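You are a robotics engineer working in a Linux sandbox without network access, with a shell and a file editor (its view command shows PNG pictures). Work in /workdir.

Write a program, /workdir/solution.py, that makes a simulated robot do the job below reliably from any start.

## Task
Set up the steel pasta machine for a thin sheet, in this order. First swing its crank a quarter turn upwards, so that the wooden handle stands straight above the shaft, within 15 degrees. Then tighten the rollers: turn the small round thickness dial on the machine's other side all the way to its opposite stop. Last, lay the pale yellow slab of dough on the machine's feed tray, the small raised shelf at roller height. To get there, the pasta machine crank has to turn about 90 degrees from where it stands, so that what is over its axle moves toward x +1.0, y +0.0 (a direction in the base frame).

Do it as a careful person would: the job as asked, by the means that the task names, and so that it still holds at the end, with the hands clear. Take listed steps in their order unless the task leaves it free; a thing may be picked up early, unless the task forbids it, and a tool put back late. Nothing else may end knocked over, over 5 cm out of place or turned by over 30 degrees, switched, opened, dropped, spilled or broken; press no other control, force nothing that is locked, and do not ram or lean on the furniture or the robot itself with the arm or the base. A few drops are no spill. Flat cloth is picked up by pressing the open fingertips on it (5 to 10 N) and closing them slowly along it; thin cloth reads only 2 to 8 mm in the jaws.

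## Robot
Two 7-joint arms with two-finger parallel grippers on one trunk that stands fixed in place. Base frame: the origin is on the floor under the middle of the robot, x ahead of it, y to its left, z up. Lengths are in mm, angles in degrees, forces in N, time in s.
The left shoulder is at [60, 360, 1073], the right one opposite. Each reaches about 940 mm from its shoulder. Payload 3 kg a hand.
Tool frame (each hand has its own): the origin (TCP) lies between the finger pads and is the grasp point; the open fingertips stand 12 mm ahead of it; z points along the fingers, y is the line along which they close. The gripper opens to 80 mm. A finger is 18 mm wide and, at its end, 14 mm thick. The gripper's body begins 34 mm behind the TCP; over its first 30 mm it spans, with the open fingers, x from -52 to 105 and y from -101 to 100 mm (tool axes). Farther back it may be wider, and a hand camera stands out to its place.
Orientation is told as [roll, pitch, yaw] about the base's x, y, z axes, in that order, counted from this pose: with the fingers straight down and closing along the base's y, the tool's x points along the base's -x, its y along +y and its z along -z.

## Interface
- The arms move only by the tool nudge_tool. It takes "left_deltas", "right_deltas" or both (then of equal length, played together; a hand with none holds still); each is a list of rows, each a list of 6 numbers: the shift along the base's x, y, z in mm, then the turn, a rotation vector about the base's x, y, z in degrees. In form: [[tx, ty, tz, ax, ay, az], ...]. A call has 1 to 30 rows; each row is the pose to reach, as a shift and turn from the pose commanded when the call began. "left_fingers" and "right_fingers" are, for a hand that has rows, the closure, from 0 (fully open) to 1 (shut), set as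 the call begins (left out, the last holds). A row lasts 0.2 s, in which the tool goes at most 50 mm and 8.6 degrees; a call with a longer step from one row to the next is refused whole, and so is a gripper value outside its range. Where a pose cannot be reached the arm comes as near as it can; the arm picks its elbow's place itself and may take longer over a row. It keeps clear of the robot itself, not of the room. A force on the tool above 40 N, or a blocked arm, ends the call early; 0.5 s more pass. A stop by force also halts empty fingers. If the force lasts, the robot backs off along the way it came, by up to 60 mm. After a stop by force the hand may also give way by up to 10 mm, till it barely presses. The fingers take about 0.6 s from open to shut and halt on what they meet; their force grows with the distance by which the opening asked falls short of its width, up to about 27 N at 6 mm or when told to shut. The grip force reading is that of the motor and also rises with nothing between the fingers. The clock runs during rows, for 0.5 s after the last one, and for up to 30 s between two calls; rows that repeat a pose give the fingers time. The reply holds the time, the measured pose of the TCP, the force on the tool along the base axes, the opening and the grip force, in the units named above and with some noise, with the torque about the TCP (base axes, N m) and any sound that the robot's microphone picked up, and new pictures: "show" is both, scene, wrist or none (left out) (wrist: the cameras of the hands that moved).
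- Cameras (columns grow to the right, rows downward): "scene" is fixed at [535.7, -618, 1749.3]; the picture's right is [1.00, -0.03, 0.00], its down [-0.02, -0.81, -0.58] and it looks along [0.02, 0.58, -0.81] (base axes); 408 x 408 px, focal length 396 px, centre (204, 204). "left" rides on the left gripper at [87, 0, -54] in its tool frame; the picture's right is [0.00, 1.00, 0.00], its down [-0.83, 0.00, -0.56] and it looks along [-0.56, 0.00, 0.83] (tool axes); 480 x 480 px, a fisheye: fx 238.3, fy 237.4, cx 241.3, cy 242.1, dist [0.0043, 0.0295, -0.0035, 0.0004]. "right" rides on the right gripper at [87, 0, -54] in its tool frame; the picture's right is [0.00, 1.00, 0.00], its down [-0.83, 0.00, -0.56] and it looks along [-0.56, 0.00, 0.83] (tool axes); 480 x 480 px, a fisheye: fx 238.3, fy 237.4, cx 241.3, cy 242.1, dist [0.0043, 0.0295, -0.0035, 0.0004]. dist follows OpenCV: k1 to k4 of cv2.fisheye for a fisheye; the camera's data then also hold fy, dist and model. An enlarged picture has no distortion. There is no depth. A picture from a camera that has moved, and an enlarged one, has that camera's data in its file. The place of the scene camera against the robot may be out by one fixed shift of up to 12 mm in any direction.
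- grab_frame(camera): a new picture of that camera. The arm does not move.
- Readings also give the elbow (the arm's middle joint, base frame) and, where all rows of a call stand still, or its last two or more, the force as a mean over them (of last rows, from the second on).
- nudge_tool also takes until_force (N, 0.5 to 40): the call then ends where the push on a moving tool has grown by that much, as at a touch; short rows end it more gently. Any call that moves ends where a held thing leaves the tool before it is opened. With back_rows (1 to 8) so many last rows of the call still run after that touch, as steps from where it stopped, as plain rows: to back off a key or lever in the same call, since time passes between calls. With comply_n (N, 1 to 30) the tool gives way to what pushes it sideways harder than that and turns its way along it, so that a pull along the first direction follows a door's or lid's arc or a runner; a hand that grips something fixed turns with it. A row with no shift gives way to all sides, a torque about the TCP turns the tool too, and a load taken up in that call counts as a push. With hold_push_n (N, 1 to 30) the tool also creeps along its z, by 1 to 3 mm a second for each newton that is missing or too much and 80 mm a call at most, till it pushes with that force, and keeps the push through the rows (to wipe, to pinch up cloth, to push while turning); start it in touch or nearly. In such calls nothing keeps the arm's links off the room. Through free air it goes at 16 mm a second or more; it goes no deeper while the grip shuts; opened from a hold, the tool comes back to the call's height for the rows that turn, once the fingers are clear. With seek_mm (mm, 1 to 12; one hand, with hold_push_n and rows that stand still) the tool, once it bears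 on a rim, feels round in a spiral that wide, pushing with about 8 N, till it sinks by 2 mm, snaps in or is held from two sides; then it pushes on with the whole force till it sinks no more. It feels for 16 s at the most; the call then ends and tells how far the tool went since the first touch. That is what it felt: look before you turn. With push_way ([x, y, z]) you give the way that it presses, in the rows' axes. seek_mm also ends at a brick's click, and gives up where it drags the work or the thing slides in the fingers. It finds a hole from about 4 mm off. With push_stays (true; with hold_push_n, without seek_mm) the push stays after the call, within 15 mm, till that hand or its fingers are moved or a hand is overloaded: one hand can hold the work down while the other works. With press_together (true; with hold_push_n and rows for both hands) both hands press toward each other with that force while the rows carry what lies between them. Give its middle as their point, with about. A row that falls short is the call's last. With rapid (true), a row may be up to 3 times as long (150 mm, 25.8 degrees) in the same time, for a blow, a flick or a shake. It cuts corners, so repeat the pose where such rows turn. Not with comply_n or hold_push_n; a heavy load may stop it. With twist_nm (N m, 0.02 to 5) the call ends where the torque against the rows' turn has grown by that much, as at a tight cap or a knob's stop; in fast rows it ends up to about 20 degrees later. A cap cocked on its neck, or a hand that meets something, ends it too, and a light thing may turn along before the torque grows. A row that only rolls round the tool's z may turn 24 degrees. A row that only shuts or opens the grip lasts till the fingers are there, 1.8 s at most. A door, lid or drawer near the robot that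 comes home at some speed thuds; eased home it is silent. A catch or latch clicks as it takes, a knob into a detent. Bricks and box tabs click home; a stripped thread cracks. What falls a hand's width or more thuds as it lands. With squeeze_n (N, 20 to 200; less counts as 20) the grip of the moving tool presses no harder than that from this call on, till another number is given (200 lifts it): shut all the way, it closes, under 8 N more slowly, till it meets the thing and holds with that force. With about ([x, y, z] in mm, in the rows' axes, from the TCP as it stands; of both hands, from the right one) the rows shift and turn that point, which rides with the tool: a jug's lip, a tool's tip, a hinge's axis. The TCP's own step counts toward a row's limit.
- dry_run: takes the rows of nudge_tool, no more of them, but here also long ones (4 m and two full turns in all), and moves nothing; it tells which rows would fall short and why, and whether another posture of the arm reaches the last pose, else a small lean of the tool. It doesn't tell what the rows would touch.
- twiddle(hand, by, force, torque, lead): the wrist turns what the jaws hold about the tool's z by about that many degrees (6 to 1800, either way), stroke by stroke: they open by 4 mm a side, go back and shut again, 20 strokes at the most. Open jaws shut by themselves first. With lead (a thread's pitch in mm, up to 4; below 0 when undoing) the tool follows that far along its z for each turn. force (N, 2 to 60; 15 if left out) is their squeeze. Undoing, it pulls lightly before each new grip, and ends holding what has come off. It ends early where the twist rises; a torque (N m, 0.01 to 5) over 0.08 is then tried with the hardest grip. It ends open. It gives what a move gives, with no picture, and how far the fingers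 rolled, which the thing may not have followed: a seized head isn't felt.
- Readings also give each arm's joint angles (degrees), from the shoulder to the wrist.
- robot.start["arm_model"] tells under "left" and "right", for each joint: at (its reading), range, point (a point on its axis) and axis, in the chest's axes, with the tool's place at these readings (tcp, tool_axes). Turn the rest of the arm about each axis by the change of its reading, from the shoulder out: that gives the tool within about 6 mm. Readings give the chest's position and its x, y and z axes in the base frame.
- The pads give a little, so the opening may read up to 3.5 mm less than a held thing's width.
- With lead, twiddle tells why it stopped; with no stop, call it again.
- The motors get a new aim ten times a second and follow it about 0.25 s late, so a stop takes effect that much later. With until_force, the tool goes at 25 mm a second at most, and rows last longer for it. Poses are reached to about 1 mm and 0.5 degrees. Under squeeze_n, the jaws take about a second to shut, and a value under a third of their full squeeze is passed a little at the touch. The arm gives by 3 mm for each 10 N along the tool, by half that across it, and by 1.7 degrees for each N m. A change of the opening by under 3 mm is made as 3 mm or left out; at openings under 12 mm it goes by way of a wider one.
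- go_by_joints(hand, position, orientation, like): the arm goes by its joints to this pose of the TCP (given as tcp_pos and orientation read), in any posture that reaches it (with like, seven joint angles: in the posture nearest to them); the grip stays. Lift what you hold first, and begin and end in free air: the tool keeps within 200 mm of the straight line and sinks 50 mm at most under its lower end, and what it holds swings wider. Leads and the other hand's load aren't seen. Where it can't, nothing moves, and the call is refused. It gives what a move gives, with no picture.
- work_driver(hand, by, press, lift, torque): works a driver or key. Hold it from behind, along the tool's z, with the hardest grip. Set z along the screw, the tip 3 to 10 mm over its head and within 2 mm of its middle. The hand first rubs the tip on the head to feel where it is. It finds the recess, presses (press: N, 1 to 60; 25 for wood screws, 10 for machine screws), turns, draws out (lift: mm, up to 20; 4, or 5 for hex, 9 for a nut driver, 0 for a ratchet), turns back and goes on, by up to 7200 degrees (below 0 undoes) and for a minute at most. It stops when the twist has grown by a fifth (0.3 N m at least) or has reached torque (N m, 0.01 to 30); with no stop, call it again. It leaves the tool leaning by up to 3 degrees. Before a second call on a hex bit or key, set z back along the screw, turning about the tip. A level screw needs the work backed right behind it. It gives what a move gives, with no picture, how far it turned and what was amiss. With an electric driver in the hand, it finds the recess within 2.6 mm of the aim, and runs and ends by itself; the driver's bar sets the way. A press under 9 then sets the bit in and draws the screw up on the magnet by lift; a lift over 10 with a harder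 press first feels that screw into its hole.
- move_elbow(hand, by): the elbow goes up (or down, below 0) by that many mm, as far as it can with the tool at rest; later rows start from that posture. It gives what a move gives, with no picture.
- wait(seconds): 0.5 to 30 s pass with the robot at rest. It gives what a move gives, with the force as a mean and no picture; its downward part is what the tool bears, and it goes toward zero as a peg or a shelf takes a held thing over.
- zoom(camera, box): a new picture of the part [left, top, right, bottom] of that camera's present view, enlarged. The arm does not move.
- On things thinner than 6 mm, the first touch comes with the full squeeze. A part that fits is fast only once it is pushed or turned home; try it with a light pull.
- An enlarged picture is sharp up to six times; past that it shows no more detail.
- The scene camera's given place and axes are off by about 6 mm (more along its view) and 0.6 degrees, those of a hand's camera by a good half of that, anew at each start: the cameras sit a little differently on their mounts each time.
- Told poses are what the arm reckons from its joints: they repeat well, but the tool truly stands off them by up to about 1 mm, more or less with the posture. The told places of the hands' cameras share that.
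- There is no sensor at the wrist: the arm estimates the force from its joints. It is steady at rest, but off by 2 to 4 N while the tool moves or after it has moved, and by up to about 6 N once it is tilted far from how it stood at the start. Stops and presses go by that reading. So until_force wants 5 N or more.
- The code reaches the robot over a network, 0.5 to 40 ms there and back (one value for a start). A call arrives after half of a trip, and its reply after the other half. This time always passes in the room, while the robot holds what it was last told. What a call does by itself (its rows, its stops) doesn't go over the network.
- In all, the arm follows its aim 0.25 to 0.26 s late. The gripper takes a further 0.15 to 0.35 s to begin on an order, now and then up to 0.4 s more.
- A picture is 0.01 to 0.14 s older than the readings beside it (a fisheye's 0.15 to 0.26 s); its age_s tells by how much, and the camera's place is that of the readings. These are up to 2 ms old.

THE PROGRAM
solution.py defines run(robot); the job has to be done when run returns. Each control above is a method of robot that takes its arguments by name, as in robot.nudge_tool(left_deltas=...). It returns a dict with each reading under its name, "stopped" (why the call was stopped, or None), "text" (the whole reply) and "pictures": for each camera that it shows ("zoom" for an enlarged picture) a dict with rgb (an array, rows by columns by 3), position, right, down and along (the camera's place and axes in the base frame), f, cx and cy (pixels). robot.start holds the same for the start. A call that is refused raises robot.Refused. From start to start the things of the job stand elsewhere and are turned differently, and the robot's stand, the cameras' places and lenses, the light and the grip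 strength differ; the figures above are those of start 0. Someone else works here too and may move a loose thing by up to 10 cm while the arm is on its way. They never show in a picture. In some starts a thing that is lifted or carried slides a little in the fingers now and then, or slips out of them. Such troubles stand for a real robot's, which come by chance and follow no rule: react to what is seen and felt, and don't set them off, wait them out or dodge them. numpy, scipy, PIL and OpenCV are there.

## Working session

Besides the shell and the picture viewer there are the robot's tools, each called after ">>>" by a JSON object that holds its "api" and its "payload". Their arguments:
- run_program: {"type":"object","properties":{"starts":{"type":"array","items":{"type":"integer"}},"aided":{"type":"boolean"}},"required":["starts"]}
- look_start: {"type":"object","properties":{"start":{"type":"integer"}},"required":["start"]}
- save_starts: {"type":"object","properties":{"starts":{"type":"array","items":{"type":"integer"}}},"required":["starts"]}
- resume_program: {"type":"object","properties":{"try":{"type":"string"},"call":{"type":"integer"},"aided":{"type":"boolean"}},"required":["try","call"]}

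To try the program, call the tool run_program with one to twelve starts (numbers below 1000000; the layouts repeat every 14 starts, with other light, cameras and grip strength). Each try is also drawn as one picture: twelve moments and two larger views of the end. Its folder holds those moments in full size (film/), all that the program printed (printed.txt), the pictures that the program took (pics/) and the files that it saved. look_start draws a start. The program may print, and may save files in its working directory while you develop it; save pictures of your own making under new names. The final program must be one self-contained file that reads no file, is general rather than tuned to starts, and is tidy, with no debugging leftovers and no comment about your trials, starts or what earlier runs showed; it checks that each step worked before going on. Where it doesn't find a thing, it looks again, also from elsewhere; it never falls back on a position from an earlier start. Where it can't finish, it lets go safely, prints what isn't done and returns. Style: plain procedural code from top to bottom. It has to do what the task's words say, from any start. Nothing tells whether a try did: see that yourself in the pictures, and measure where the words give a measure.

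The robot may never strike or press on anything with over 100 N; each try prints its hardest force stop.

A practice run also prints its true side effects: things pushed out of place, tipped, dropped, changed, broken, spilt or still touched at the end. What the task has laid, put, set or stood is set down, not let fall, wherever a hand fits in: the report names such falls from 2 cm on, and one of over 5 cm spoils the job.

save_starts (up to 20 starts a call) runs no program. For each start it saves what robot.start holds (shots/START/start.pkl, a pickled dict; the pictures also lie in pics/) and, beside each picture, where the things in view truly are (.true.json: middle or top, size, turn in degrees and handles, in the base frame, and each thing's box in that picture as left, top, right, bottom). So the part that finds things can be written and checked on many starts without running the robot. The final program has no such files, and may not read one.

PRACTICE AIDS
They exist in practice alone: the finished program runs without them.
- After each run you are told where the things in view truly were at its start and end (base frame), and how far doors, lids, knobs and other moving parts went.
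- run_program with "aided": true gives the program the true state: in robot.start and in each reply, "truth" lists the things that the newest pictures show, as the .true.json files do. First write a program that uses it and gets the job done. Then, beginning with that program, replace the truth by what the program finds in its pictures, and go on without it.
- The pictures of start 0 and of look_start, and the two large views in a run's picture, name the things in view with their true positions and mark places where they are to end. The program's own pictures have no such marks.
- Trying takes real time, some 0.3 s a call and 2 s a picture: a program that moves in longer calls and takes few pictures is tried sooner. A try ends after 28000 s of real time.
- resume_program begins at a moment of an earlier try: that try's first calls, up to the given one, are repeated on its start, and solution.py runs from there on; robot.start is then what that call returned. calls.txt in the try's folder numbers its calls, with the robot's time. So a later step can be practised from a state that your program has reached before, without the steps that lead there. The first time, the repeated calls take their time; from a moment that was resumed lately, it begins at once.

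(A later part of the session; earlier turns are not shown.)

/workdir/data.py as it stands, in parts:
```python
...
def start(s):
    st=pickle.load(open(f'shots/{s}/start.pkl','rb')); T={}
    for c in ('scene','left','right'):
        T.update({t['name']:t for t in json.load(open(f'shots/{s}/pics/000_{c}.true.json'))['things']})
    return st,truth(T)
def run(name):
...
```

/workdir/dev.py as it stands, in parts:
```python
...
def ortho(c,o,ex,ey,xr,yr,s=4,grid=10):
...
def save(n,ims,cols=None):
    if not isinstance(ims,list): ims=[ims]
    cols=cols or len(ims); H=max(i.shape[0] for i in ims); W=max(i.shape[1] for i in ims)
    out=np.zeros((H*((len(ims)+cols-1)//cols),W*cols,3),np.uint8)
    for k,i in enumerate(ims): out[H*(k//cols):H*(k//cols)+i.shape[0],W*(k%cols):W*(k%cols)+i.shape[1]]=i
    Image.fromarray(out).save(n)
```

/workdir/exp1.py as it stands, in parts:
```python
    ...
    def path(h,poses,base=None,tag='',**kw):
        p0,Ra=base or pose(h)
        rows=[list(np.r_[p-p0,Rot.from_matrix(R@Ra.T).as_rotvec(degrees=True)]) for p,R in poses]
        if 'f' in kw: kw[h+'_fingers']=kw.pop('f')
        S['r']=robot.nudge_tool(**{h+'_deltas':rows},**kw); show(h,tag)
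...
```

```bash
cd /workdir; cat src/c_plan.py src/e_steps.py src/d_stub.py
```

```text
# ---------------------------------------------------------------- planning

def arm_frames(model, joints):
    """Joint points, joint axes, TCP and tool axes (chest frame) for rows of joint angles."""
    turn = np.tile(np.eye(3), (len(joints), 1, 1))
    shift = np.zeros((len(joints), 3))
    points, axes = [], []
    for i, (point, axis) in enumerate(zip(model["point"], model["axis"])):
        points.append(turn @ point + shift)
        axes.append(turn @ axis)
        step = Rotation.from_rotvec(axes[-1] * (joints[:, i:i + 1] - model["at"][i]), degrees=True).as_matrix()
        shift = np.einsum("nij,nj->ni", step, shift - points[-1]) + points[-1]
        turn = step @ turn
    return np.stack(points, 1), np.stack(axes, 1), turn @ model["tcp"] + shift, turn @ np.transpose(model["tool_axes"])


def track(model, joints, places, axes):
    """Move rows of joint angles toward their tool poses by damped least squares."""
    low, high = np.transpose(model["range"])
    for _ in range(3):
        points, joint_axes, tcp, tool = arm_frames(model, joints)
        error = np.hstack([(places - tcp) / 300, Rotation.from_matrix(axes @ tool.transpose(0, 2, 1)).as_rotvec()])
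        jacobian = np.concatenate([np.cross(joint_axes, tcp[:, None] - points) / 300, joint_axes], 2)
        normal = jacobian.transpose(0, 2, 1) @ jacobian + 1e-3 * np.eye(6)
        step = np.degrees(jacobian @ np.linalg.solve(normal, error[..., None]))[..., 0]
        joints = np.clip(joints + np.clip(step, -15, 15), low, high)
    return joints, points, 300 * np.linalg.norm(error, axis=1)


def machine_corners(crank):
    """Points along those edges of the machine that the hand could meet."""
    edges = [line(handle_place(crank) + [0, -22, 11], handle_place(crank) + [0, 26, 11], 3)]
    for side in (-1, 1):
        edges += [line([-48, 97 * side, 136], [48, 97 * side, 136], 5), line([9, 75 * side, 144], [90, 75 * side, 144], 4),
                  line([-48, 97 * side, 20], [-48, 97 * side, 110], 4), line([48, 97 * side, 20], [48, 97 * side, 110], 4)]
    edges += [line([u, -75, 132], [u, 75, 132], 4) for u in (-48, 9, 90)]
    return np.vstack(edges)


def clearance(machine, corners, tcp, tool, joint_points):
    """Room in mm between the arm and the machine or counter, and to where walls and tall things may be."""
    local = np.einsum("nki,nij->nkj", to_base(machine, corners)[None] - tcp[:, None], tool)
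    room, leeway = [], []
    for low, high in (([-52, -101, -130], [45, 101, -34]), ([45, -25, -110], [105, 25, -34])):
        room.append(np.maximum(low - local, local - high).max(2).min(1))
    body = [[x, y, z] for x in (-52, 45) for y in (-101, 101) for z in (-34, -110)] + [[105, 0, -38], [105, 0, -80]]
    body = to_machine(machine, np.einsum("nij,kj->nki", tool, body) + tcp[:, None])
    elbow, wrist, tail = joint_points[:, 3], joint_points[:, 5], tcp - 250 * tool[:, :, 2]
    links = to_machine(machine, np.stack([elbow, (elbow + wrist) / 2, wrist, tail, tcp - 150 * tool[:, :, 2]], 1))
    room.append(np.linalg.norm(links[:, :, None] - corners, axis=3).min((1, 2)) - 75)
    wall = max(410, to_machine(machine, joint_points[0, 0])[1] + 150)
    for points, radius, floor in ((body, 0, 12), (links, 55, 45)):
        u, v, z = points.transpose(2, 0, 1)
        room.append((z - np.maximum(floor, np.where(v > 110, 28, 0))).min(1) - radius)
        leeway += [(wall - v).min(1) - radius,
                   np.linalg.norm(np.maximum([wall - 105 - v, 388 - z, -160 - u], 0), axis=0).min(1) - radius,
                   np.maximum(190 - u, z - 215).min(1) - radius]
    return np.min(room, 0), np.min(leeway, 0)


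def route_costs(world, hand, machine, crank, routes):
    """For routes (equally long lists of tool poses): 0 if the arm follows with ease, 1000 or more if it cannot."""
    model, reading = world["arms"][hand], world["reading"]
    chest = np.array(reading["chest position"])
    low, high = np.transpose(model["range"])
    corners = machine_corners(crank)
    places = np.array([[pose[0] for pose in [tool_pose(world, hand)] + route] for route in routes])
    axes = np.array([[pose[1] for pose in [tool_pose(world, hand)] + route] for route in routes])
    joints = np.tile(reading[hand + "_joint angles"], (len(routes), 1))
    costs = np.zeros(len(routes))
    for k in range(places.shape[1] - 1):
        shift = places[:, k + 1] - places[:, k]
        turn = Rotation.from_matrix(axes[:, k + 1] @ axes[:, k].transpose(0, 2, 1)).as_rotvec()
        count = int(max(np.linalg.norm(shift, axis=1).max() / 60, np.linalg.norm(turn, axis=1).max() / 0.25)) + 1
        for part in np.arange(1, count + 1) / count:
            tcp = places[:, k] + part * shift
            tool = Rotation.from_rotvec(part * turn).as_matrix() @ axes[:, k]
            joints, points, miss = track(model, joints, tcp - chest, tool)
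            limit = np.minimum(joints - low, high - joints).min(1)
            slack = 719 - np.linalg.norm(points[:, 5] - points[:, 0], axis=1)
            room, leeway = clearance(machine, corners, tcp, tool, points + chest) if k else (99, 99)
            costs = np.maximum(costs, 1000 * ((miss > 6) | (room < 0)) + 4 * np.maximum(8 - room, 0)
                               + 2 * np.maximum(10 - leeway, 0) + 3 * np.maximum(18 - limit, 0)
                               + 2 * np.maximum(22 - slack, 0))
    return costs


def best_plan(world, machine, crank, plans, what):
    """The plan (a dict with hand, route and cost) that is best once reach and room are counted."""
    for hand in HANDS:
        own = [plan for plan in plans if plan["hand"] == hand]
        if own:
            for plan, cost in zip(own, route_costs(world, hand, machine, crank, [plan["route"] for plan in own])):
                plan["strain"] = cost
    plans = [plan for plan in plans if plan["strain"] < 300]
    if not plans:
        raise Failed(f"no arm can get at {what}")
    return min(plans, key=lambda plan: plan["cost"] + plan["strain"])


def backed(pose, distance):
    return pose[0] - distance * pose[1][:, 2], pose[1]


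def at_height(machine, pose, height):
    return np.r_[pose[0][:2], max(pose[0][2], machine[2] + height)], pose[1]


def side_grip(machine, point, plan, swing):
    """Tool pose at a point on the machine's side: leaning outward, and swung about the rollers' direction."""
    axes = rot("z", machine[3]) @ rot("y", swing) @ rot("x", plan["lean"]) @ rot("z", plan["spin"]) @ DOWN
    return to_base(machine, point), axes


def way_in(machine, hand, plan, grip):
    """Poses from the parked hand to one that looks at the machine from above, then on to a grip on its side."""
    side = -np.sign(plan["lean"])
    facing = rot("z", machine[3])
    above = to_base(machine, [-130, 50 * side, 280]), facing @ DOWN
    halfway = to_base(machine, [-90, 60 * side, 260]), facing @ rot("z", plan["spin"] / 2) @ DOWN
    ready = backed(grip, 70)
    leaning = to_base(machine, [to_machine(machine, ready[0])[0] - 15, 80 * side, 192]), ready[1]
    return [(PARK[hand], DOWN), above, halfway, leaning, ready]


def plan_crank(world, machine, angle):
    plans = []
    for hand, lean, first, sweep, spin in itertools.product(
            HANDS, (10, 25, 40), (-50, -40, -25, -10), (46, 31), (90, -90, -270)):
        plan = {"hand": hand, "lean": lean, "spin": spin, "first": first, "sweep": sweep}
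        grips = [side_grip(machine, handle_place(a), plan, swing) for a, swing in (
            (angle, first), (angle + sweep, first + sweep), (90 - sweep, first), (90, first + sweep), (90, first))]
        plan["route"] = way_in(machine, hand, plan, grips[0]) + grips + [backed(grips[-1], 70)]
        plan["cost"] = 0.2 * abs(lean - 25) + 0.1 * abs(first + 30) + 0.5 * (46 - sweep) + 25 * (spin == -90) + 10 * (spin == -270)
        plans.append(plan)
    return best_plan(world, machine, -90, plans, "the crank")


def plan_dial(world, machine):
    plans = []
    for hand, lean, first, sweep, spin in itertools.product(
            HANDS, (-32, -38, -44, -50, -58), (-45, -35, -25, -15, 0), (62, 47, 37, 27), (-90, 270)):
        plan = {"hand": hand, "lean": lean, "spin": spin, "first": first, "sweep": sweep}
        grips = [side_grip(machine, DIAL_GRIP, plan, swing) for swing in (first, first + sweep, first)]
        plan["route"] = way_in(machine, hand, plan, grips[0]) + grips
        plan["cost"] = 0.3 * abs(lean + 44) + 0.1 * abs(first + sweep / 2) + 0.5 * (62 - sweep) + 10 * (spin == 270)
        plans.append(plan)
    return best_plan(world, machine, 90, plans, "the dial")


def top_grip(place, floor, heading, lean):
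    """Tool pose over a place with the fingertips just above a floor, leaning about the line of closing."""
    tips = 12 * np.cos(np.radians(lean)) + 9 * abs(np.sin(np.radians(lean)))
    return np.r_[place[:2], floor + tips + 1.5], rot("z", heading) @ rot("y", lean) @ DOWN


def plan_dough(world, machine, dough, hands=HANDS):
    """Plan to take the dough ([x, y, floor, heading of its length]) and to lay it on the tray."""
    plans = []
    tray = to_base(machine, TRAY)
    for hand, half_turns, lean, laid in itertools.product(
            hands, (-1, 0, 1), (0, -10, -18, 10, 20, 30, 38), range(-90, 91, 15)):
        heading = wrap(2 * dough[3]) / 2 + 180 * half_turns
        end = heading + wrap(2 * (machine[3] + laid - heading)) / 2
        end += 180 * np.sign(laid) * (abs(laid) == 90 and np.sign(end - heading) != np.sign(laid))
        take, lay = top_grip(dough, dough[2], heading, lean), top_grip(tray, tray[2], end, lean)
        high = at_height(machine, take, 215)
        halfway = (PARK[hand] + high[0]) / 2, rot("z", heading / 2) @ DOWN
        over = np.r_[lay[0][:2], lay[0][2] + 45], lay[1]
        beside = to_base(machine, [0, 0.6 * np.clip(to_machine(machine, dough[:3])[1], -170, 170), 215]), lay[1]
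        route = [(PARK[hand], DOWN), halfway, high, take, high, beside, over, lay, over]
        depth = np.hypot(DOUGH_SIZE[0] * np.cos(np.radians(laid)), DOUGH_SIZE[1] * np.sin(np.radians(laid)))
        cost = 0.2 * abs(lean) + 5 * abs(half_turns) + 1.5 * max(depth - 64, 0) + 0.02 * abs(end - heading)
        plans.append({"hand": hand, "lean": lean, "heading": heading, "end": end, "route": route, "cost": cost})
    return best_plan(world, machine, 90, plans, "the dough and the tray")



# ---------------------------------------------------------------- the three steps

def come_in(world, plan):
    """Bring the planned hand to where it is ready to grip, looking at the machine on the way."""
    hand, way = plan["hand"], plan["route"][:5]
    for k, pose in enumerate(way):
        world["way_out"] = hand, way[max(k - 1, 0)::-1]
        move(world, hand, pose)
        if k in (1, 2, 3):
            follow_machine(world, look(world, hand))
    set_opening(world, hand, REGRIP_OPENING)


def turn_part(world, plan, place, angle, stroke, width, squeeze):
    """Grip a turning part (place gives its grip point for an angle), turn with it by stroke, and let go."""
    hand, way_out = world["way_out"]
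    first = plan["first"] + max(-stroke, 0)
    arc = [side_grip(world["machine"], place(angle + part), plan, first + part)
           for part in np.linspace(0, stroke, int(abs(stroke) / 3) + 2)]
    move(world, hand, backed(arc[0], 70))
    try:
        move(world, hand, arc[0], step=10, until_force=15)
        if abs(set_opening(world, hand, 0, squeeze_n=squeeze) - width) > 5:
            raise Failed("the fingers did not close on the part")
        nudge(world, hand, [np.concatenate(difference(arc[0], pose)) for pose in arc[1:]])
        LOG(world, "turned")
    finally:
        set_opening(world, hand, REGRIP_OPENING)
        free = tool_pose(world, hand)[0], arc[0][1]
        move(world, hand, free, backed(free, 70), step=15)


def raise_crank(world):
    plan = plan_crank(world, world["machine"], world["crank"])
    LOG(world, plan)
    come_in(world, plan)
    for _ in range(8):
        angle = measure_crank(world, plan["hand"])
        if abs(90 - angle) < 4:
            return
        turn_part(world, plan, handle_place, angle, np.clip(90 - angle, -plan["sweep"], plan["sweep"]), HANDLE_WIDTH, 20)
    raise Failed("the handle does not come upright")


def tighten_dial(world):
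    plan = plan_dial(world, world["machine"])
    LOG(world, plan)
    come_in(world, plan)
    angle = measure_dial(world, plan["hand"])
    for _ in range(14):
        stroke = np.clip(195 - angle, 15, plan["sweep"])
        turn_part(world, plan, lambda _: DIAL_GRIP, angle, stroke, DIAL_WIDTH, 200)
        before, angle = angle, measure_dial(world, plan["hand"])
        if angle > 172 and angle - before < stroke - 8:
            return
    raise Failed("the dial does not come to its stop")


def pick_dough(world, plan, dough):
    """Follow the dough down until it lies still between the fingers, then grip it softly."""
    hand, heading = plan["hand"], plan["heading"]
    move(world, hand, *plan["route"][:3])
    heights = [110, 40, 0]
    for _ in range(12):
        before, dough = dough, measure_dough(world, hand, dough)
        heading += wrap(2 * (dough[3] - heading)) / 2
        place, axes = top_grip(dough, dough[2], heading, plan["lean"])
        if np.linalg.norm(dough[:2] - before[:2]) > 5 and len(heights) < 2:
            heights = [40, 0]
            move(world, hand, at_height(dough, tool_pose(world, hand), 55), step=15)
            world["robot"].wait(seconds=1)
        if not heights:
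            break
        height = heights.pop(0)
        move(world, hand, (place + [0, 0, height], axes), **({"step": 15} if height else {"step": 5, "until_force": 12}))
    else:
        raise Failed("the dough does not lie still")
    for opening in (62, 51):
        set_opening(world, hand, opening, squeeze_n=20)
    LOG(world, "gripped")


def lay_dough(world):
    machine = world["machine"]
    dough = find_dough(world)
    plan = plan_dough(world, machine, dough)
    LOG(world, plan)
    hand = plan["hand"]
    world["way_out"] = hand, plan["route"][2::-1]
    pick_dough(world, plan, dough)
    move(world, hand, at_height(machine, tool_pose(world, hand), 215), step=20)
    look(world, hand)
    move(world, hand, *plan["route"][5:7], step=25)
    look(world, hand)
    move(world, hand, plan["route"][7], step=5)
    look(world, hand)
    set_opening(world, hand, 80)
    move(world, hand, plan["route"][8], step=15)
    look(world, hand)
    move(world, hand, at_height(machine, plan["route"][8], 250))
    look(world, hand)
    world["way_out"] = hand, [((PARK[hand] + plan["route"][8][0]) / 2 + [0, 0, 30], rot("z", plan["end"] / 2) @ DOWN), (PARK[hand], DOWN)]


def run(robot):
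    world = {"robot": robot, "arms": robot.start["arm_model"], "reading": robot.start}
    steps = [("find the machine", find_machine), ("swing the crank upright", raise_crank),
             ("turn the dial to its stop", tighten_dial), ("lay the dough on the tray", lay_dough)]
    while steps:
        for _ in range(3):
            try:
                steps[0][1](world)
                break
            except (Failed, robot.Refused) as trouble:
                print(f"Could not {steps[0][0]}: {trouble}")
            finally:
                withdraw(world)
        else:
            print("Not done:", "; ".join(name for name, _ in steps))
            break
        steps.pop(0)
    SAVE(world)

import pickle
LOGS=[]
def LOG(world, what):
    r=world["reading"]
    if isinstance(what,dict): what=' '.join(str(v if isinstance(v,str) else round(v)) for k,v in what.items() if k!='route'); print(what)
    LOGS.append((what,{k:v for k,v in r.items() if k not in('pictures','arm_model')}))
def SAVE(world):
    for c in ('scene','left','right'): look(world,c)
    pickle.dump(LOGS,open('log.pkl','wb'))
def take_truth(world,r):
    T=world.setdefault('T',{})
    T.update({t['name']:t for t in r.get('truth',[])})
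    t=T['pasta machine feed tray']; yaw=t['yaw']+90
    world['machine']=np.r_[np.array(t['top'])-rot('z',yaw)@[47,0,132],yaw]
    world['crank']=T['pasta machine crank']['now']-90
def look(world,camera):
    r=world['robot'].grab_frame(camera=camera)
    take_truth(world,r)
    p=r['pictures'][camera]
    LOGS.append(('pic',{'camera':camera,'pic':{k:v for k,v in p.items() if k!='rgb'},'T':dict(world['T']),'seen':[t['name'] for t in r.get('truth',[])],'reading':{k:v for k,v in world['reading'].items() if k not in('pictures','arm_model','truth')}}))
    return p
def follow_machine(world,p): pass
def find_machine(world):
    take_truth(world,world['reading'])
    for h in HANDS: park(world,h)
    for c in ('scene','left','right'): look(world,c)
def measure_crank(world,hand):
    look(world,hand); print('crank',world['crank'],np.round(world['machine'],1)); return world['crank']
def measure_dial(world,hand):
    look(world,hand); a=180-world['T']['pasta machine thickness dial']['now']; print('dial',a,np.round(world['machine'],1)); return a
def dough_of(world):
    d=world['T']['slab of pasta dough']; return np.r_[d['centre'][:2],d['foot_top_z'][0],d['yaw']]
def find_dough(world):
    for c in ('scene','left','right'): look(world,c)
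    return dough_of(world)
def measure_dough(world,hand,dough):
    look(world,hand); return dough_of(world)
```

```bash
cd /workdir; cat src/d1_see.py src/d2_fit.py src/d3_parts.py; cat data.py dev.py
```

```text
# ---------------------------------------------------------------- pictures

def prepare(picture, camera, opening):
    """Add to a picture its logarithm, that one's slopes, and what is needed to tell where the gripper hides it."""
    log = cv2.GaussianBlur(np.log(picture["rgb"].astype(np.float32) + 14), (0, 0), 0.7)
    slopes = [cv2.Sobel(log, cv2.CV_32F, *order, scale=1 / 8) for order in ((1, 0), (0, 1))]
    axes = np.array([picture["right"], picture["down"], picture["along"]], float)
    return dict(picture, camera=camera, opening=opening, log=log, slopes=slopes, axes=axes)


def look(world, camera):
    picture = world["robot"].grab_frame(camera=camera)["pictures"][camera]
    return prepare(picture, camera, world["reading"].get(camera + "_gripper_width"))


def remounted(picture, state):
    """The picture with its camera where the fitted state says that it truly sits on the hand."""
    if picture["camera"] not in HANDS:
        return picture
    error = state[4:].reshape(2, 6)[HANDS.index(picture["camera"])]
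    return dict(picture, position=picture["position"] + error[:3] @ picture["axes"],
                axes=Rotation.from_rotvec(error[3:], degrees=True).as_matrix() @ picture["axes"])


def project(picture, points):
    """Pixels of base-frame points, and whether they are in the picture and clear of the camera's own gripper."""
    x, y, z = np.moveaxis((points - picture["position"]) @ picture["axes"].T, -1, 0)
    scale, seen = 1 / np.maximum(z, 1.0), z > 1
    if picture.get("model") == "fisheye":
        radius = np.hypot(x, y) + 1e-9
        angle = np.arctan2(radius, z)
        scale = angle * np.polyval([*picture["dist"][::-1], 1], angle ** 2) / radius
        seen &= (angle < 1.04) & (y < 0.8 * z) & ((y < 0.25 * z) | (np.abs(x) < (picture["opening"] - 8) / 202 * z))
    pixels = np.stack([picture["cx"] + picture["f"] * x * scale,
                       picture["cy"] + picture.get("fy", picture["f"]) * y * scale], -1) - 0.5
    return pixels, seen & ((pixels > 2) & (pixels < np.array(picture["log"].shape[1::-1]) - 3)).all(-1)


def sample(image, pixels):
    """Values of a colour image at an array of pixels."""
    flat = pixels.reshape(len(pixels), -1, 2).astype(np.float32)
    return cv2.remap(image, flat, None, cv2.INTER_LINEAR, borderMode=cv2.BORDER_REPLICATE).reshape(*pixels.shape[:-1], 3)


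def level_grid(middle, half, step):
    """Points of a level square, with x along the rows and y along the columns."""
    x, y = np.meshgrid(*2 * [np.arange(-half, half + step, step)], indexing="ij")
    return np.stack([x, y, 0 * x], -1) + middle


def top_view(picture, grid):
    """The picture's logarithm as seen straight from above on a level grid, and which part of that is in view."""
    pixels, seen = project(picture, grid)
    middle = len(grid) // 2
    spread = np.median(np.linalg.norm(np.diff(pixels, axis=0), axis=2)[seen[1:]]) if seen[1:].any() else 0
    log = cv2.GaussianBlur(picture["log"], (0, 0), 0.35 * spread) if spread > 1.5 else picture["log"]
    return sample(log, pixels), ndimage.binary_erosion(seen)


# ---------------------------------------------------------------- finding the machine

def kernel_of(points, yaw, step):
    """Correlation kernel that sums a top view over points of the machine."""
    kernel = np.zeros((121, 121), np.float32)
    cells = np.rint(points @ rot("z", yaw).T / step).astype(int) + 60
    np.add.at(kernel, (cells[:, 0], cells[:, 1]), 1)
    return cv2.GaussianBlur(kernel, (0, 0), 0.8)


def search_machine(pictures, floor):
    """Score and best pose of a machine on a counter of this height: its level edges show, its base plate is smooth."""
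    step = 4.0
    grid = level_grid([600, 0, floor], 900, step)
    levels = {height: [top_view(picture, grid + [0, 0, height]) for picture in pictures] for height in (8, 134)}
    levels = {height: [(*np.gradient(view, axis=(0, 1)), seen) for view, seen in views] for height, views in levels.items()}
    smooth = np.zeros(grid.shape[:2], np.float32)
    for view, seen in (top_view(picture, grid + [0, 0, 8]) for picture in pictures):
        grain = np.abs(view - cv2.GaussianBlur(view, (0, 0), 1.2)).sum(2)
        smooth += seen * (0.5 - grain / (grain + 0.04))
    best = 0.0, None
    for yaw in range(-72, 73, 3):
        cos, sin = np.float32(rot("z", yaw)[:2, 0])
        score = 0.25 * cv2.filter2D(smooth, -1, kernel_of(level_grid([-130, 0, 0], 60, 4).reshape(-1, 3) * [1, 1.4, 1], yaw, step))
        for height, views in levels.items():
            evidence = np.zeros((2, *grid.shape[:2]), np.float32)
            for dx, dy, seen in views:
                slopes = np.abs([cos * dy - sin * dx, cos * dx + sin * dy]) @ np.float32([1, 1, 1])
                strength = np.maximum(slopes - 1.5 * slopes[::-1], 0)
                strength /= strength + 0.25
                evidence += seen * (strength - np.array([cv2.blur(part, (11, 11)) for part in strength]))
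            for way in (0, 1):
                edges = [line(a, b, b[way] - a[way]) for a, b in LEVEL_EDGES if a[2] == height]
                score += cv2.filter2D(evidence[way], -1, kernel_of(np.vstack(edges), yaw, step))
        if score.max() > best[0]:
            best = score.max(), np.r_[grid[np.unravel_index(score.argmax(), score.shape)], yaw]
    return best


def hidden(eye, points):
    """Which points of the machine's frame the machine itself hides from an eye."""
    rays = (points - eye)[..., None, :] + 1e-9
    ends = np.sort([(SOLIDS[:, 0] - eye) / rays, (SOLIDS[:, 1] - eye) / rays], axis=0)
    return (ends[0].max(-1) < np.minimum(ends[1].min(-1), 1)).any(-1)


def edge_points(picture, machine, edges):
    """Points along the outlines of edges (start, end and rounding, to the one side or the other) that are not hidden."""
    eye = to_machine(machine, picture["position"])
    points = np.linspace(edges[:, :3], edges[:, 3:6], 8, axis=1)
    sideways = np.cross(edges[:, None, 3:6] - edges[:, None, :3], points - eye)
    points += edges[:, None, 6:] * sideways / np.linalg.norm(sideways, axis=2, keepdims=True)
    return points, ~hidden(eye, points)


def edge_strengths(picture, machine, points, shown, offsets):
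    """How clear an edge (0 to 1) runs beside each row of points at these offsets; with the rows' pixels and normals."""
    pixels, seen = project(picture, to_base(machine, points))
    normals = np.gradient(pixels, axis=1)[..., ::-1] * [1, -1]
    spacing = np.linalg.norm(normals, axis=2, keepdims=True) + 1e-9
    normals /= spacing
    beside = pixels[:, :, None] + offsets[:, None] * normals[:, :, None]
    slope = sum(sample(picture["slopes"][k], beside) * normals[:, :, None, k:k + 1] for k in (0, 1))
    strength = np.abs(slope.mean(1)).mean(2)
    usable = ((seen & shown).mean(1) > 0.7) & (spacing.mean((1, 2)) > 0.6)
    return usable[:, None] * strength / (strength + 0.04), pixels, normals, usable


def edge_evidence(picture, state, offsets):
    """Edge strengths beside the machine's edges in view, and how each edge shifts with the state."""
    points, shown = edge_points(remounted(picture, state), state[:4], EDGES)
    strength, pixels, normals, usable = edge_strengths(remounted(picture, state), state[:4], points, shown, offsets)
    shifts = [project(remounted(picture, other), to_base(other[:4], points))[0] - pixels for other in state + 0.1 * np.eye(16)]
    return strength[usable], np.einsum("kspi,spi->sk", shifts, normals)[usable] / (0.1 * points.shape[1])


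def fit_machine(picture, prior, covariance):
    """Update the state (the machine's pose and the hand cameras' mounting errors) by one picture.

    Returns the state, its covariance, and how much clearer the edges are on the fitted outline than beside it.
    """
    offsets = np.arange(-40, 40.1, 0.5)
    stiffness = np.linalg.inv(covariance)
    strength, jacobian = edge_evidence(picture, prior, offsets)
    if len(strength) < 8:
        return prior, covariance, 0.0
    random = np.random.default_rng(0)
    guesses = random.multivariate_normal(np.zeros(16), covariance, 20000)
    for blur in (4, 2.5):
        table = ndimage.gaussian_filter1d(strength, blur) - ndimage.gaussian_filter1d(strength, 16)
        columns = np.clip(np.rint(2 * guesses @ jacobian.T).astype(int) + 80, 0, 160)
        scores = table[np.arange(len(table)), columns].sum(1) - 0.05 * ((guesses @ stiffness) * guesses).sum(1)
        best = guesses[np.argsort(-scores)[:40]]
        guesses = np.repeat(best, 400, 0) + random.multivariate_normal(np.zeros(16), covariance / 25, 16000)
    state = prior + best[0]
    for width in (2.5, 2.0, 1.5, 1.5):
        strength, jacobian = edge_evidence(picture, state, offsets)
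        peaks = strength * (strength >= ndimage.maximum_filter1d(strength, 3)) * np.exp(-0.5 * (offsets / width) ** 2)
        weighted = jacobian.T * peaks.max(1) / 1.5 ** 2
        information = stiffness + weighted @ jacobian
        state = state + np.linalg.solve(information, weighted @ offsets[peaks.argmax(1)] + stiffness @ (prior - state))
    near = ndimage.maximum_filter1d(strength, 5).mean(0)
    return state, np.linalg.inv(information), near[80] - np.median(near)


def redness(picture, machine, points):
    """How much more red than green the picture is at points of the machine, and whether they are in view."""
    pixels, seen = project(picture, to_base(machine, points))
    return sample(picture["log"], pixels) @ [1, -1, 0], seen


def handle_scores(picture, machine, angles):
    """For each crank angle, how well the picture shows a reddish handle there with its arm (about 0 to 1)."""
    edges = []
    for angle in angles:
        middle = handle_place(angle)
        edges.append([[*middle + [0, a, 0], *middle + [0, a + 20, 0], side * HANDLE_WIDTH / 2] for side in (-1, 1) for a in (-19, 2)]
                     + [[*(0.7 * CRANK_SHAFT + 0.3 * middle) + [0, 28, 0], *(0.2 * CRANK_SHAFT + 0.8 * middle) + [0, 28, 0], side * 4] for side in (-1, 1)])
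    edges = np.reshape(edges, (-1, 7))
    points, shown = edge_points(picture, machine, edges)
    offsets = np.arange(-3, 3.1, 0.5)
    strength, _, _, usable = edge_strengths(picture, machine, points, shown, offsets)
    strength = (strength * np.exp(-0.5 * (offsets / 3) ** 2)).max(1).reshape(len(angles), 6)
    inside, outside = (redness(picture, machine, edge_points(picture, machine, edges * [1, 1, 1, 1, 1, 1, scale])[0])[0]
                       .mean(1).reshape(len(angles), 6)[:, :4] for scale in (0.55, 1.5))
    colour = np.clip((inside - outside) / 0.15, -1, 1) * usable.reshape(-1, 6)[:, :4]
    return 0.6 * strength.mean(1) + 0.4 * colour.mean(1)


def mark_angle(picture, machine):
    """Where the dial's red mark points (0 down, 90 toward the robot, 180 up), or None if it does not show."""
    flat = level_grid([0, 0, 0], 19, 0.5)[..., :2]
    red, seen = redness(picture, machine, DIAL_FACE - flat @ [[0, 0, 1], [1, 0, 0]])
    radius = np.linalg.norm(flat, axis=2)
    red = ndimage.gaussian_filter(red - np.median(red[radius < 14]), 1.5) * (radius < 19)
    peak = np.unravel_index((red * (radius < 14)).argmax(), red.shape)
    if red[peak] < 0.1 or not seen[radius < 17].all():
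        return None
    blobs = ndimage.label(red > 0.45 * red[peak])[0]
    mark = flat[blobs == blobs[peak]]
    spreads, ways = np.linalg.eigh(np.cov(mark.T))
    way = ways[:, 1] * np.sign(ways[:, 1] @ mark.mean(0))
    if not 2 * spreads[0] < spreads[1] < 30 or np.linalg.norm(mark.mean(0) - 10.5 * way) > 6:
        return None
    global CEN; CEN=mark.mean(0) - 10.5 * way
    return 90 + wrap(np.degrees(np.arctan2(way[1], way[0])) - 90)
import pickle,glob,json,numpy as np
from dev import *
from scipy.spatial.transform import Rotation
def rz(a): return Rotation.from_euler('z',a,degrees=True).as_matrix()
def truth(T):
    t=T['pasta machine feed tray']; yaw=t['yaw']+90
    d=T.get('slab of pasta dough'); 
    return dict(machine=np.r_[np.array(t['top'])-rz(yaw)@[47,0,132],yaw],crank=T['pasta machine crank']['now']-90 if 'pasta machine crank' in T else 0,
      dial=180-T['pasta machine thickness dial']['now'] if 'pasta machine thickness dial' in T else 0,dough=d and np.r_[d['centre'],d['yaw'],d['tilt']])
def start(s):
    st=pickle.load(open(f'shots/{s}/start.pkl','rb')); T={}
    for c in ('scene','left','right'):
        T.update({t['name']:t for t in json.load(open(f'shots/{s}/pics/000_{c}.true.json'))['things']})
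    return st,truth(T)
def run(name):
    L=[r for t,r in pickle.load(open(f'runs/{name}/log.pkl','rb')) if t=='pic']
    F=[f for f in sorted(glob.glob(f'runs/{name}/pics/*.png')) if '/000_' not in f]
    assert len(L)==len(F),(len(L),len(F))
    out=[]
    for r,f in zip(L,F):
        p=dict(r['pic']); p['rgb']=np.array(Image.open(f).convert('RGB')); p.update(camera=r['camera'],truth=truth(r['T']),reading=r['reading'],file=f,seen=r['seen']); out.append(p)
    return out
import numpy as np, cv2, json, pickle, glob
from PIL import Image
def loadpic(path):
    d=json.load(open(path[:-4]+'.json')); d['rgb']=np.array(Image.open(path).convert('RGB')); return d
def project(c,P):
    Q=(np.asarray(P,float)-np.asarray(c['position']))@np.array([c['right'],c['down'],c['along']]).T
    x,y,z=Q[...,0],Q[...,1],Q[...,2]
    if c.get('model')=='fisheye':
        r=np.hypot(x,y)+1e-9; t=np.arctan2(r,z); k=c['dist']; t2=t*t
        s=t*(1+t2*(k[0]+t2*(k[1]+t2*(k[2]+t2*k[3]))))/r
    else: s=1/np.maximum(z,1e-3)
    return np.stack([c['cx']+c['f']*x*s,c['cy']+c.get('fy',c['f'])*y*s],-1)
def ortho(c,o,ex,ey,xr,yr,s=4,grid=10):
    xs=np.arange(xr[0],xr[1],1/s); ys=np.arange(yr[0],yr[1],1/s)
    P=np.asarray(o,float)+xs[None,:,None]*np.array(ex)+ys[:,None,None]*np.array(ey)
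    uv=project(c,P).astype(np.float32)
    im=cv2.remap(c['rgb'],uv[...,0]-0.5,uv[...,1]-0.5,cv2.INTER_CUBIC)
    if grid:
        ov=im.copy()
        for x in range(int(np.ceil(xr[0]/grid))*grid,int(xr[1]),grid):
            X=int((x-xr[0])*s); cv2.line(ov,(X,0),(X,im.shape[0]),(0,255,255),1)
            if x%(2*grid)==0: cv2.putText(im,str(x),(X+1,12),0,.4,(255,0,0),1)
        for y in range(int(np.ceil(yr[0]/grid))*grid,int(yr[1]),grid):
            Y=int((y-yr[0])*s); cv2.line(ov,(0,Y),(im.shape[1],Y),(0,255,255),1)
            cv2.putText(im,str(y),(0,Y-1),0,.4,(255,0,0),1)
        im=cv2.addWeighted(im,.75,ov,.25,0)
    return im
def save(n,ims,cols=None):
    if not isinstance(ims,list): ims=[ims]
    cols=cols or len(ims); H=max(i.shape[0] for i in ims); W=max(i.shape[1] for i in ims)
    out=np.zeros((H*((len(ims)+cols-1)//cols),W*cols,3),np.uint8)
    for k,i in enumerate(ims): out[H*(k//cols):H*(k//cols)+i.shape[0],W*(k%cols):W*(k%cols)+i.shape[1]]=i
    Image.fromarray(out).save(n)
```

```bash
cd /workdir; cat /tmp/e.py; cat /tmp/c.py; ls runs; cat > /tmp/j.py <<'E'
import sys; sys.path.insert(0,'/workdir')
from data import *
for n in ['006_start0','006_start7','007_start5','007_start1','007_start2','007_start3','007_start6','007_start9']:
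    R=run(n); print(n,len(R))
    if n in('006_start0','007_start1'):
      for i,p in enumerate(R):
        h=p['camera']; 
        if i>len(R)-20: print(i,h,np.round(p['position']),np.round(p['truth']['dough'],0), p['reading'].get(h+'_gripper_width'))
E
python3 /tmp/j.py
```

```text
import time,sys
from data import *
exec(''.join(open('src/'+f+'.py').read() for f in ('a_head','a2_model','a3_model','d1_see','d2_fit')))
RUNS=['006_start0','006_start7','007_start5','007_start1','007_start2','007_start3','007_start6','007_start9']
def prep(p): return prepare(p,p['camera'],p['reading'].get(p['camera']+'_gripper_width'))
def mviews(name):
    P=run(name); k=[i for i,p in enumerate(P) if p['camera']=='scene'][1]
    return P[3:k]
def draw(p,state,s=2):
    q=remounted(p,state); pts,sh=edge_points(q,state[:4],EDGES); px,seen=project(q,to_base(state[:4],pts))
    im=cv2.resize((255*(p['rgb']/255.)**.6).astype(np.uint8),None,fx=s,fy=s,interpolation=cv2.INTER_CUBIC)
    for x in px[:,::2][(sh&seen)[:,::2]]: cv2.circle(im,tuple(np.rint((x+.5)*s-.5).astype(int).tolist()),1,(0,255,0),-1)
    return im
COV=np.diag(np.r_[9,9,5,1.5,[2,2,4,.3,.3,.3]*2]**2)
if __name__=='__main__':
  ims=[]
  for name in RUNS:
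    V=mviews(name); rng=np.random.default_rng(int(name[9:]))
    state=np.r_[V[0]['truth']['machine']+rng.normal(size=4)*[9,9,3,1.5],np.zeros(12)]; cov=COV.copy(); out=[]
    for i,p in enumerate(V):
        if i and prep(p)['opening']<60 and prep(V[i-1])['opening']<60: cov=cov+np.diag(np.r_[1.5,1.5,0,.4,np.zeros(12)]**2)
        p=prep(p); state,cov,q=fit_machine(p,state,cov); T=p['truth']['machine']
        e=np.r_[to_machine(T,to_base(state[:4],DIAL_FACE if i>5 else CRANK_SHAFT))-(DIAL_FACE if i>5 else CRANK_SHAFT),state[3]-T[3]]
        if i in(3,5,9,10,len(V)-1): out.append(' '.join(f'{x:.1f}' for x in e)+f' q{q:.2f}')
        if name=='007_start1' and i in(0,2,9): ims.append(draw(p,state)[:760,60:860])
        if name=='007_start6' and i in(1,3,9): ims.append(draw(p,state)[:760,60:860])
    print(name[4:],' | '.join(out),np.round(state[4:7],1),np.round(state[10:13],1))
  save('v/m1.png',ims,3)
import pickle,sys,numpy as np
for run in sys.argv[1:]:
    L=pickle.load(open(f'runs/{run}/log.pkl','rb'))
    idx=[i for i,(t,r) in enumerate(L) if t[:4] in('left','righ')]
    hand=L[idx[2]][0].split()[0]
    print(run)
    for t,r in L[idx[2]:]:
        d=None
        if t=='pic':
            if r['camera']!=hand: continue
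            d=r['T']['slab of pasta dough']; r=r['reading']
        print(t[:8],r['t'],r[hand+'_tcp_pos'],np.round(r[hand+'_orientation']),r[hand+'_gripper_width'],r[hand+'_grip_force'],r[hand+'_ft_force'],(r.get('stopped') or '')[25:60],d and (d['centre'],d['yaw'],d['tilt']))
002_start0
003_start1
004_start0
005_start0
005_start11
005_start12
005_start13
005_start3
005_start4
006_start0
006_start5
006_start7
007_start1
007_start2
007_start3
007_start5
007_start6
007_start9
008_start3
009_start3
010_start3
011_start3
012_start3
006_start0 32
13 left [ 777.  244. 1007.] [ 685. -400.  899.  180.    0.] 51.6
14 left [ 776.  243. 1006.] [ 685. -400.  899.  180.    0.] 52.3
15 left [ 776.  245. 1006.] [ 685. -400.  899.  180.    0.] 52.3
16 left [ 754.  244. 1008.] [ 685. -400.  899.  180.    0.] 51.6
17 scene [ 536. -618. 1749.] [ 685. -400.  899.  180.    0.] None
18 left [ 284.  300. 1294.] [ 685. -400.  899.  180.    0.] 79.7
19 right [ 284. -318. 1295.] [ 685. -400.  899.  180.    0.] 79.9
20 right [ 588. -398. 1120.] [ 685. -400.  899.  180.    0.] 79.9
21 right [ 587. -399. 1043.] [ 685. -400.  899.  180.    0.] 79.9
22 right [ 587. -398.  972.] [ 685. -400.  899.  180.    0.] 79.9
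23 right [ 588. -399.  932.] [ 685. -400.  899.  180.    0.] 79.9
24 right [ 587. -400. 1120.] [ 684. -400. 1087.  180.    0.] 49.9
25 right [ 750. -103. 1098.] [ 798.  -20. 1065. -120.    0.] 49.9
26 right [ 750. -104. 1054.] [ 799.  -20. 1020. -120.    0.] 49.9
27 right [ 749. -104. 1098.] [ 799.  -20. 1020. -120.    0.] 79.7
28 right [ 750. -103. 1156.] [ 799.  -20. 1020. -120.    0.] 79.7
29 scene [ 536. -618. 1749.] [ 799.  -20. 1020. -120.    0.] None
30 left [ 284.  300. 1294.] [ 799.  -20. 1020. -120.    0.] 79.7
31 right [ 284. -319. 1295.] [ 799.  -20. 1020. -120.    0.] 79.7
006_start7 35
007_start5 42
007_start1 40
21 left [ 543.  -23. 1069.] [630. -23. 899. 180.   0.] 79.7
22 left [544. -21. 999.] [630. -23. 899. 180.   0.] 79.7
23 left [543. -23. 959.] [630. -23. 899. 180.   0.] 79.7
24 left [ 544.  -22. 1150.] [ 630.  -23. 1090.  180.    0.] 51.8
25 scene [ 923.  523. 1781.] [ 721.  310. 1027.   85.   14.] None
26 left [ 284.  300. 1294.] [ 721.  310. 1027.   85.   14.] 79.7
27 right [ 282. -320. 1294.] [ 721.  310. 1027.   85.   14.] 80.0
28 left [ 714.  235. 1164.] [ 721.  310. 1027.   85.   14.] 79.7
29 left [ 714.  235. 1202.] [ 721.  310. 1027.   85.   14.] 79.7
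30 left [ 714.  235. 1131.] [ 721.  310. 1027.   85.   14.] 79.7
31 left [ 715.  235. 1094.] [ 721.  310. 1027.   85.   14.] 79.7
32 left [ 715.  235. 1161.] [ 721.  310. 1094.   86.   14.] 52.4
33 left [ 744.  282. 1140.] [ 744.  358. 1073.   90.   14.] 52.4
34 left [ 744.  282. 1096.] [ 744.  356. 1028.   90.   14.] 52.4
35 left [ 744.  282. 1140.] [ 745.  354. 1020.   92.    0.] 80.0
36 left [ 743.  282. 1199.] [ 745.  354. 1020.   92.    0.] 80.0
37 scene [ 923.  523. 1781.] [ 745.  354. 1020.   92.    0.] None
38 left [ 284.  302. 1293.] [ 745.  354. 1020.   92.    0.] 80.0
39 right [ 282. -320. 1294.] [ 745.  354. 1020.   92.    0.] 80.0
007_start2 32
007_start3 32
007_start6 34
007_start9 35
```

```bash
cd /workdir; cat > /tmp/k.py <<'E'
import sys; sys.path.insert(0,'/workdir')
from data import *
ims=[]
for s in range(20):
    st,T=start(s); d=T['dough']; 
    c=st['pictures']['scene']
    ims.append(ortho(c,[d[0],d[1],d[2]+6],[0,-1,0],[-1,0,0],(-130,130),(-130,130),s=0.9,grid=0))
save('v/d_scene.png',ims,5)
E
python3 /tmp/k.py
```

```text
(no output)
```

View /workdir/v/d_scene.png

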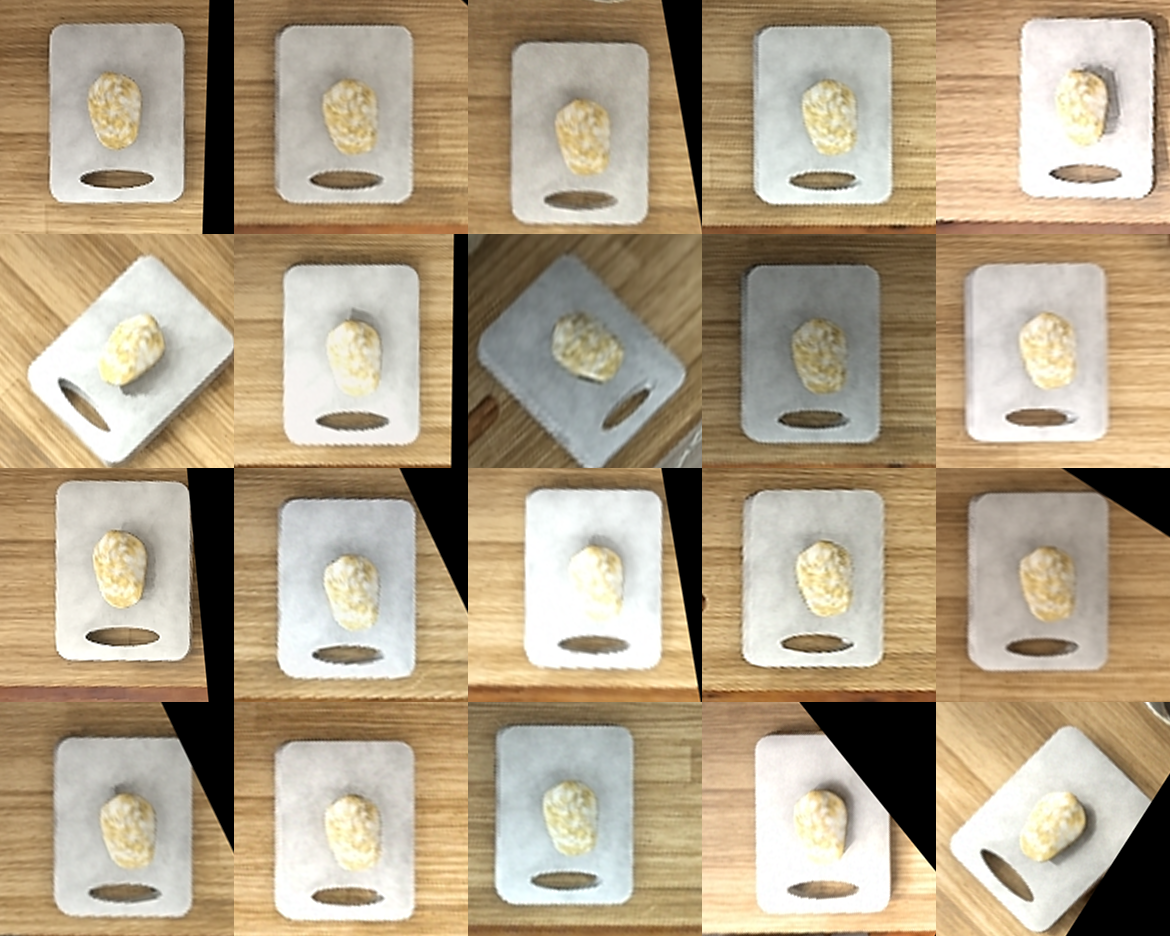

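```bash
cd /workdir; cat > /tmp/l.py <<'E'
import sys; sys.path.insert(0,'/workdir')
from data import *
ims=[]
for n,idx in (('006_start0',[20,21,22,23,24,25,26,28]),('007_start1',[28,29,30,31,32,33,34,36])):
    R=run(n)
    for i in idx: ims.append(cv2.resize(R[i]['rgb'],(360,360),interpolation=cv2.INTER_AREA))
save('v/d_close.png',ims,4)
E
python3 /tmp/l.py
```

```text
(no output)
```

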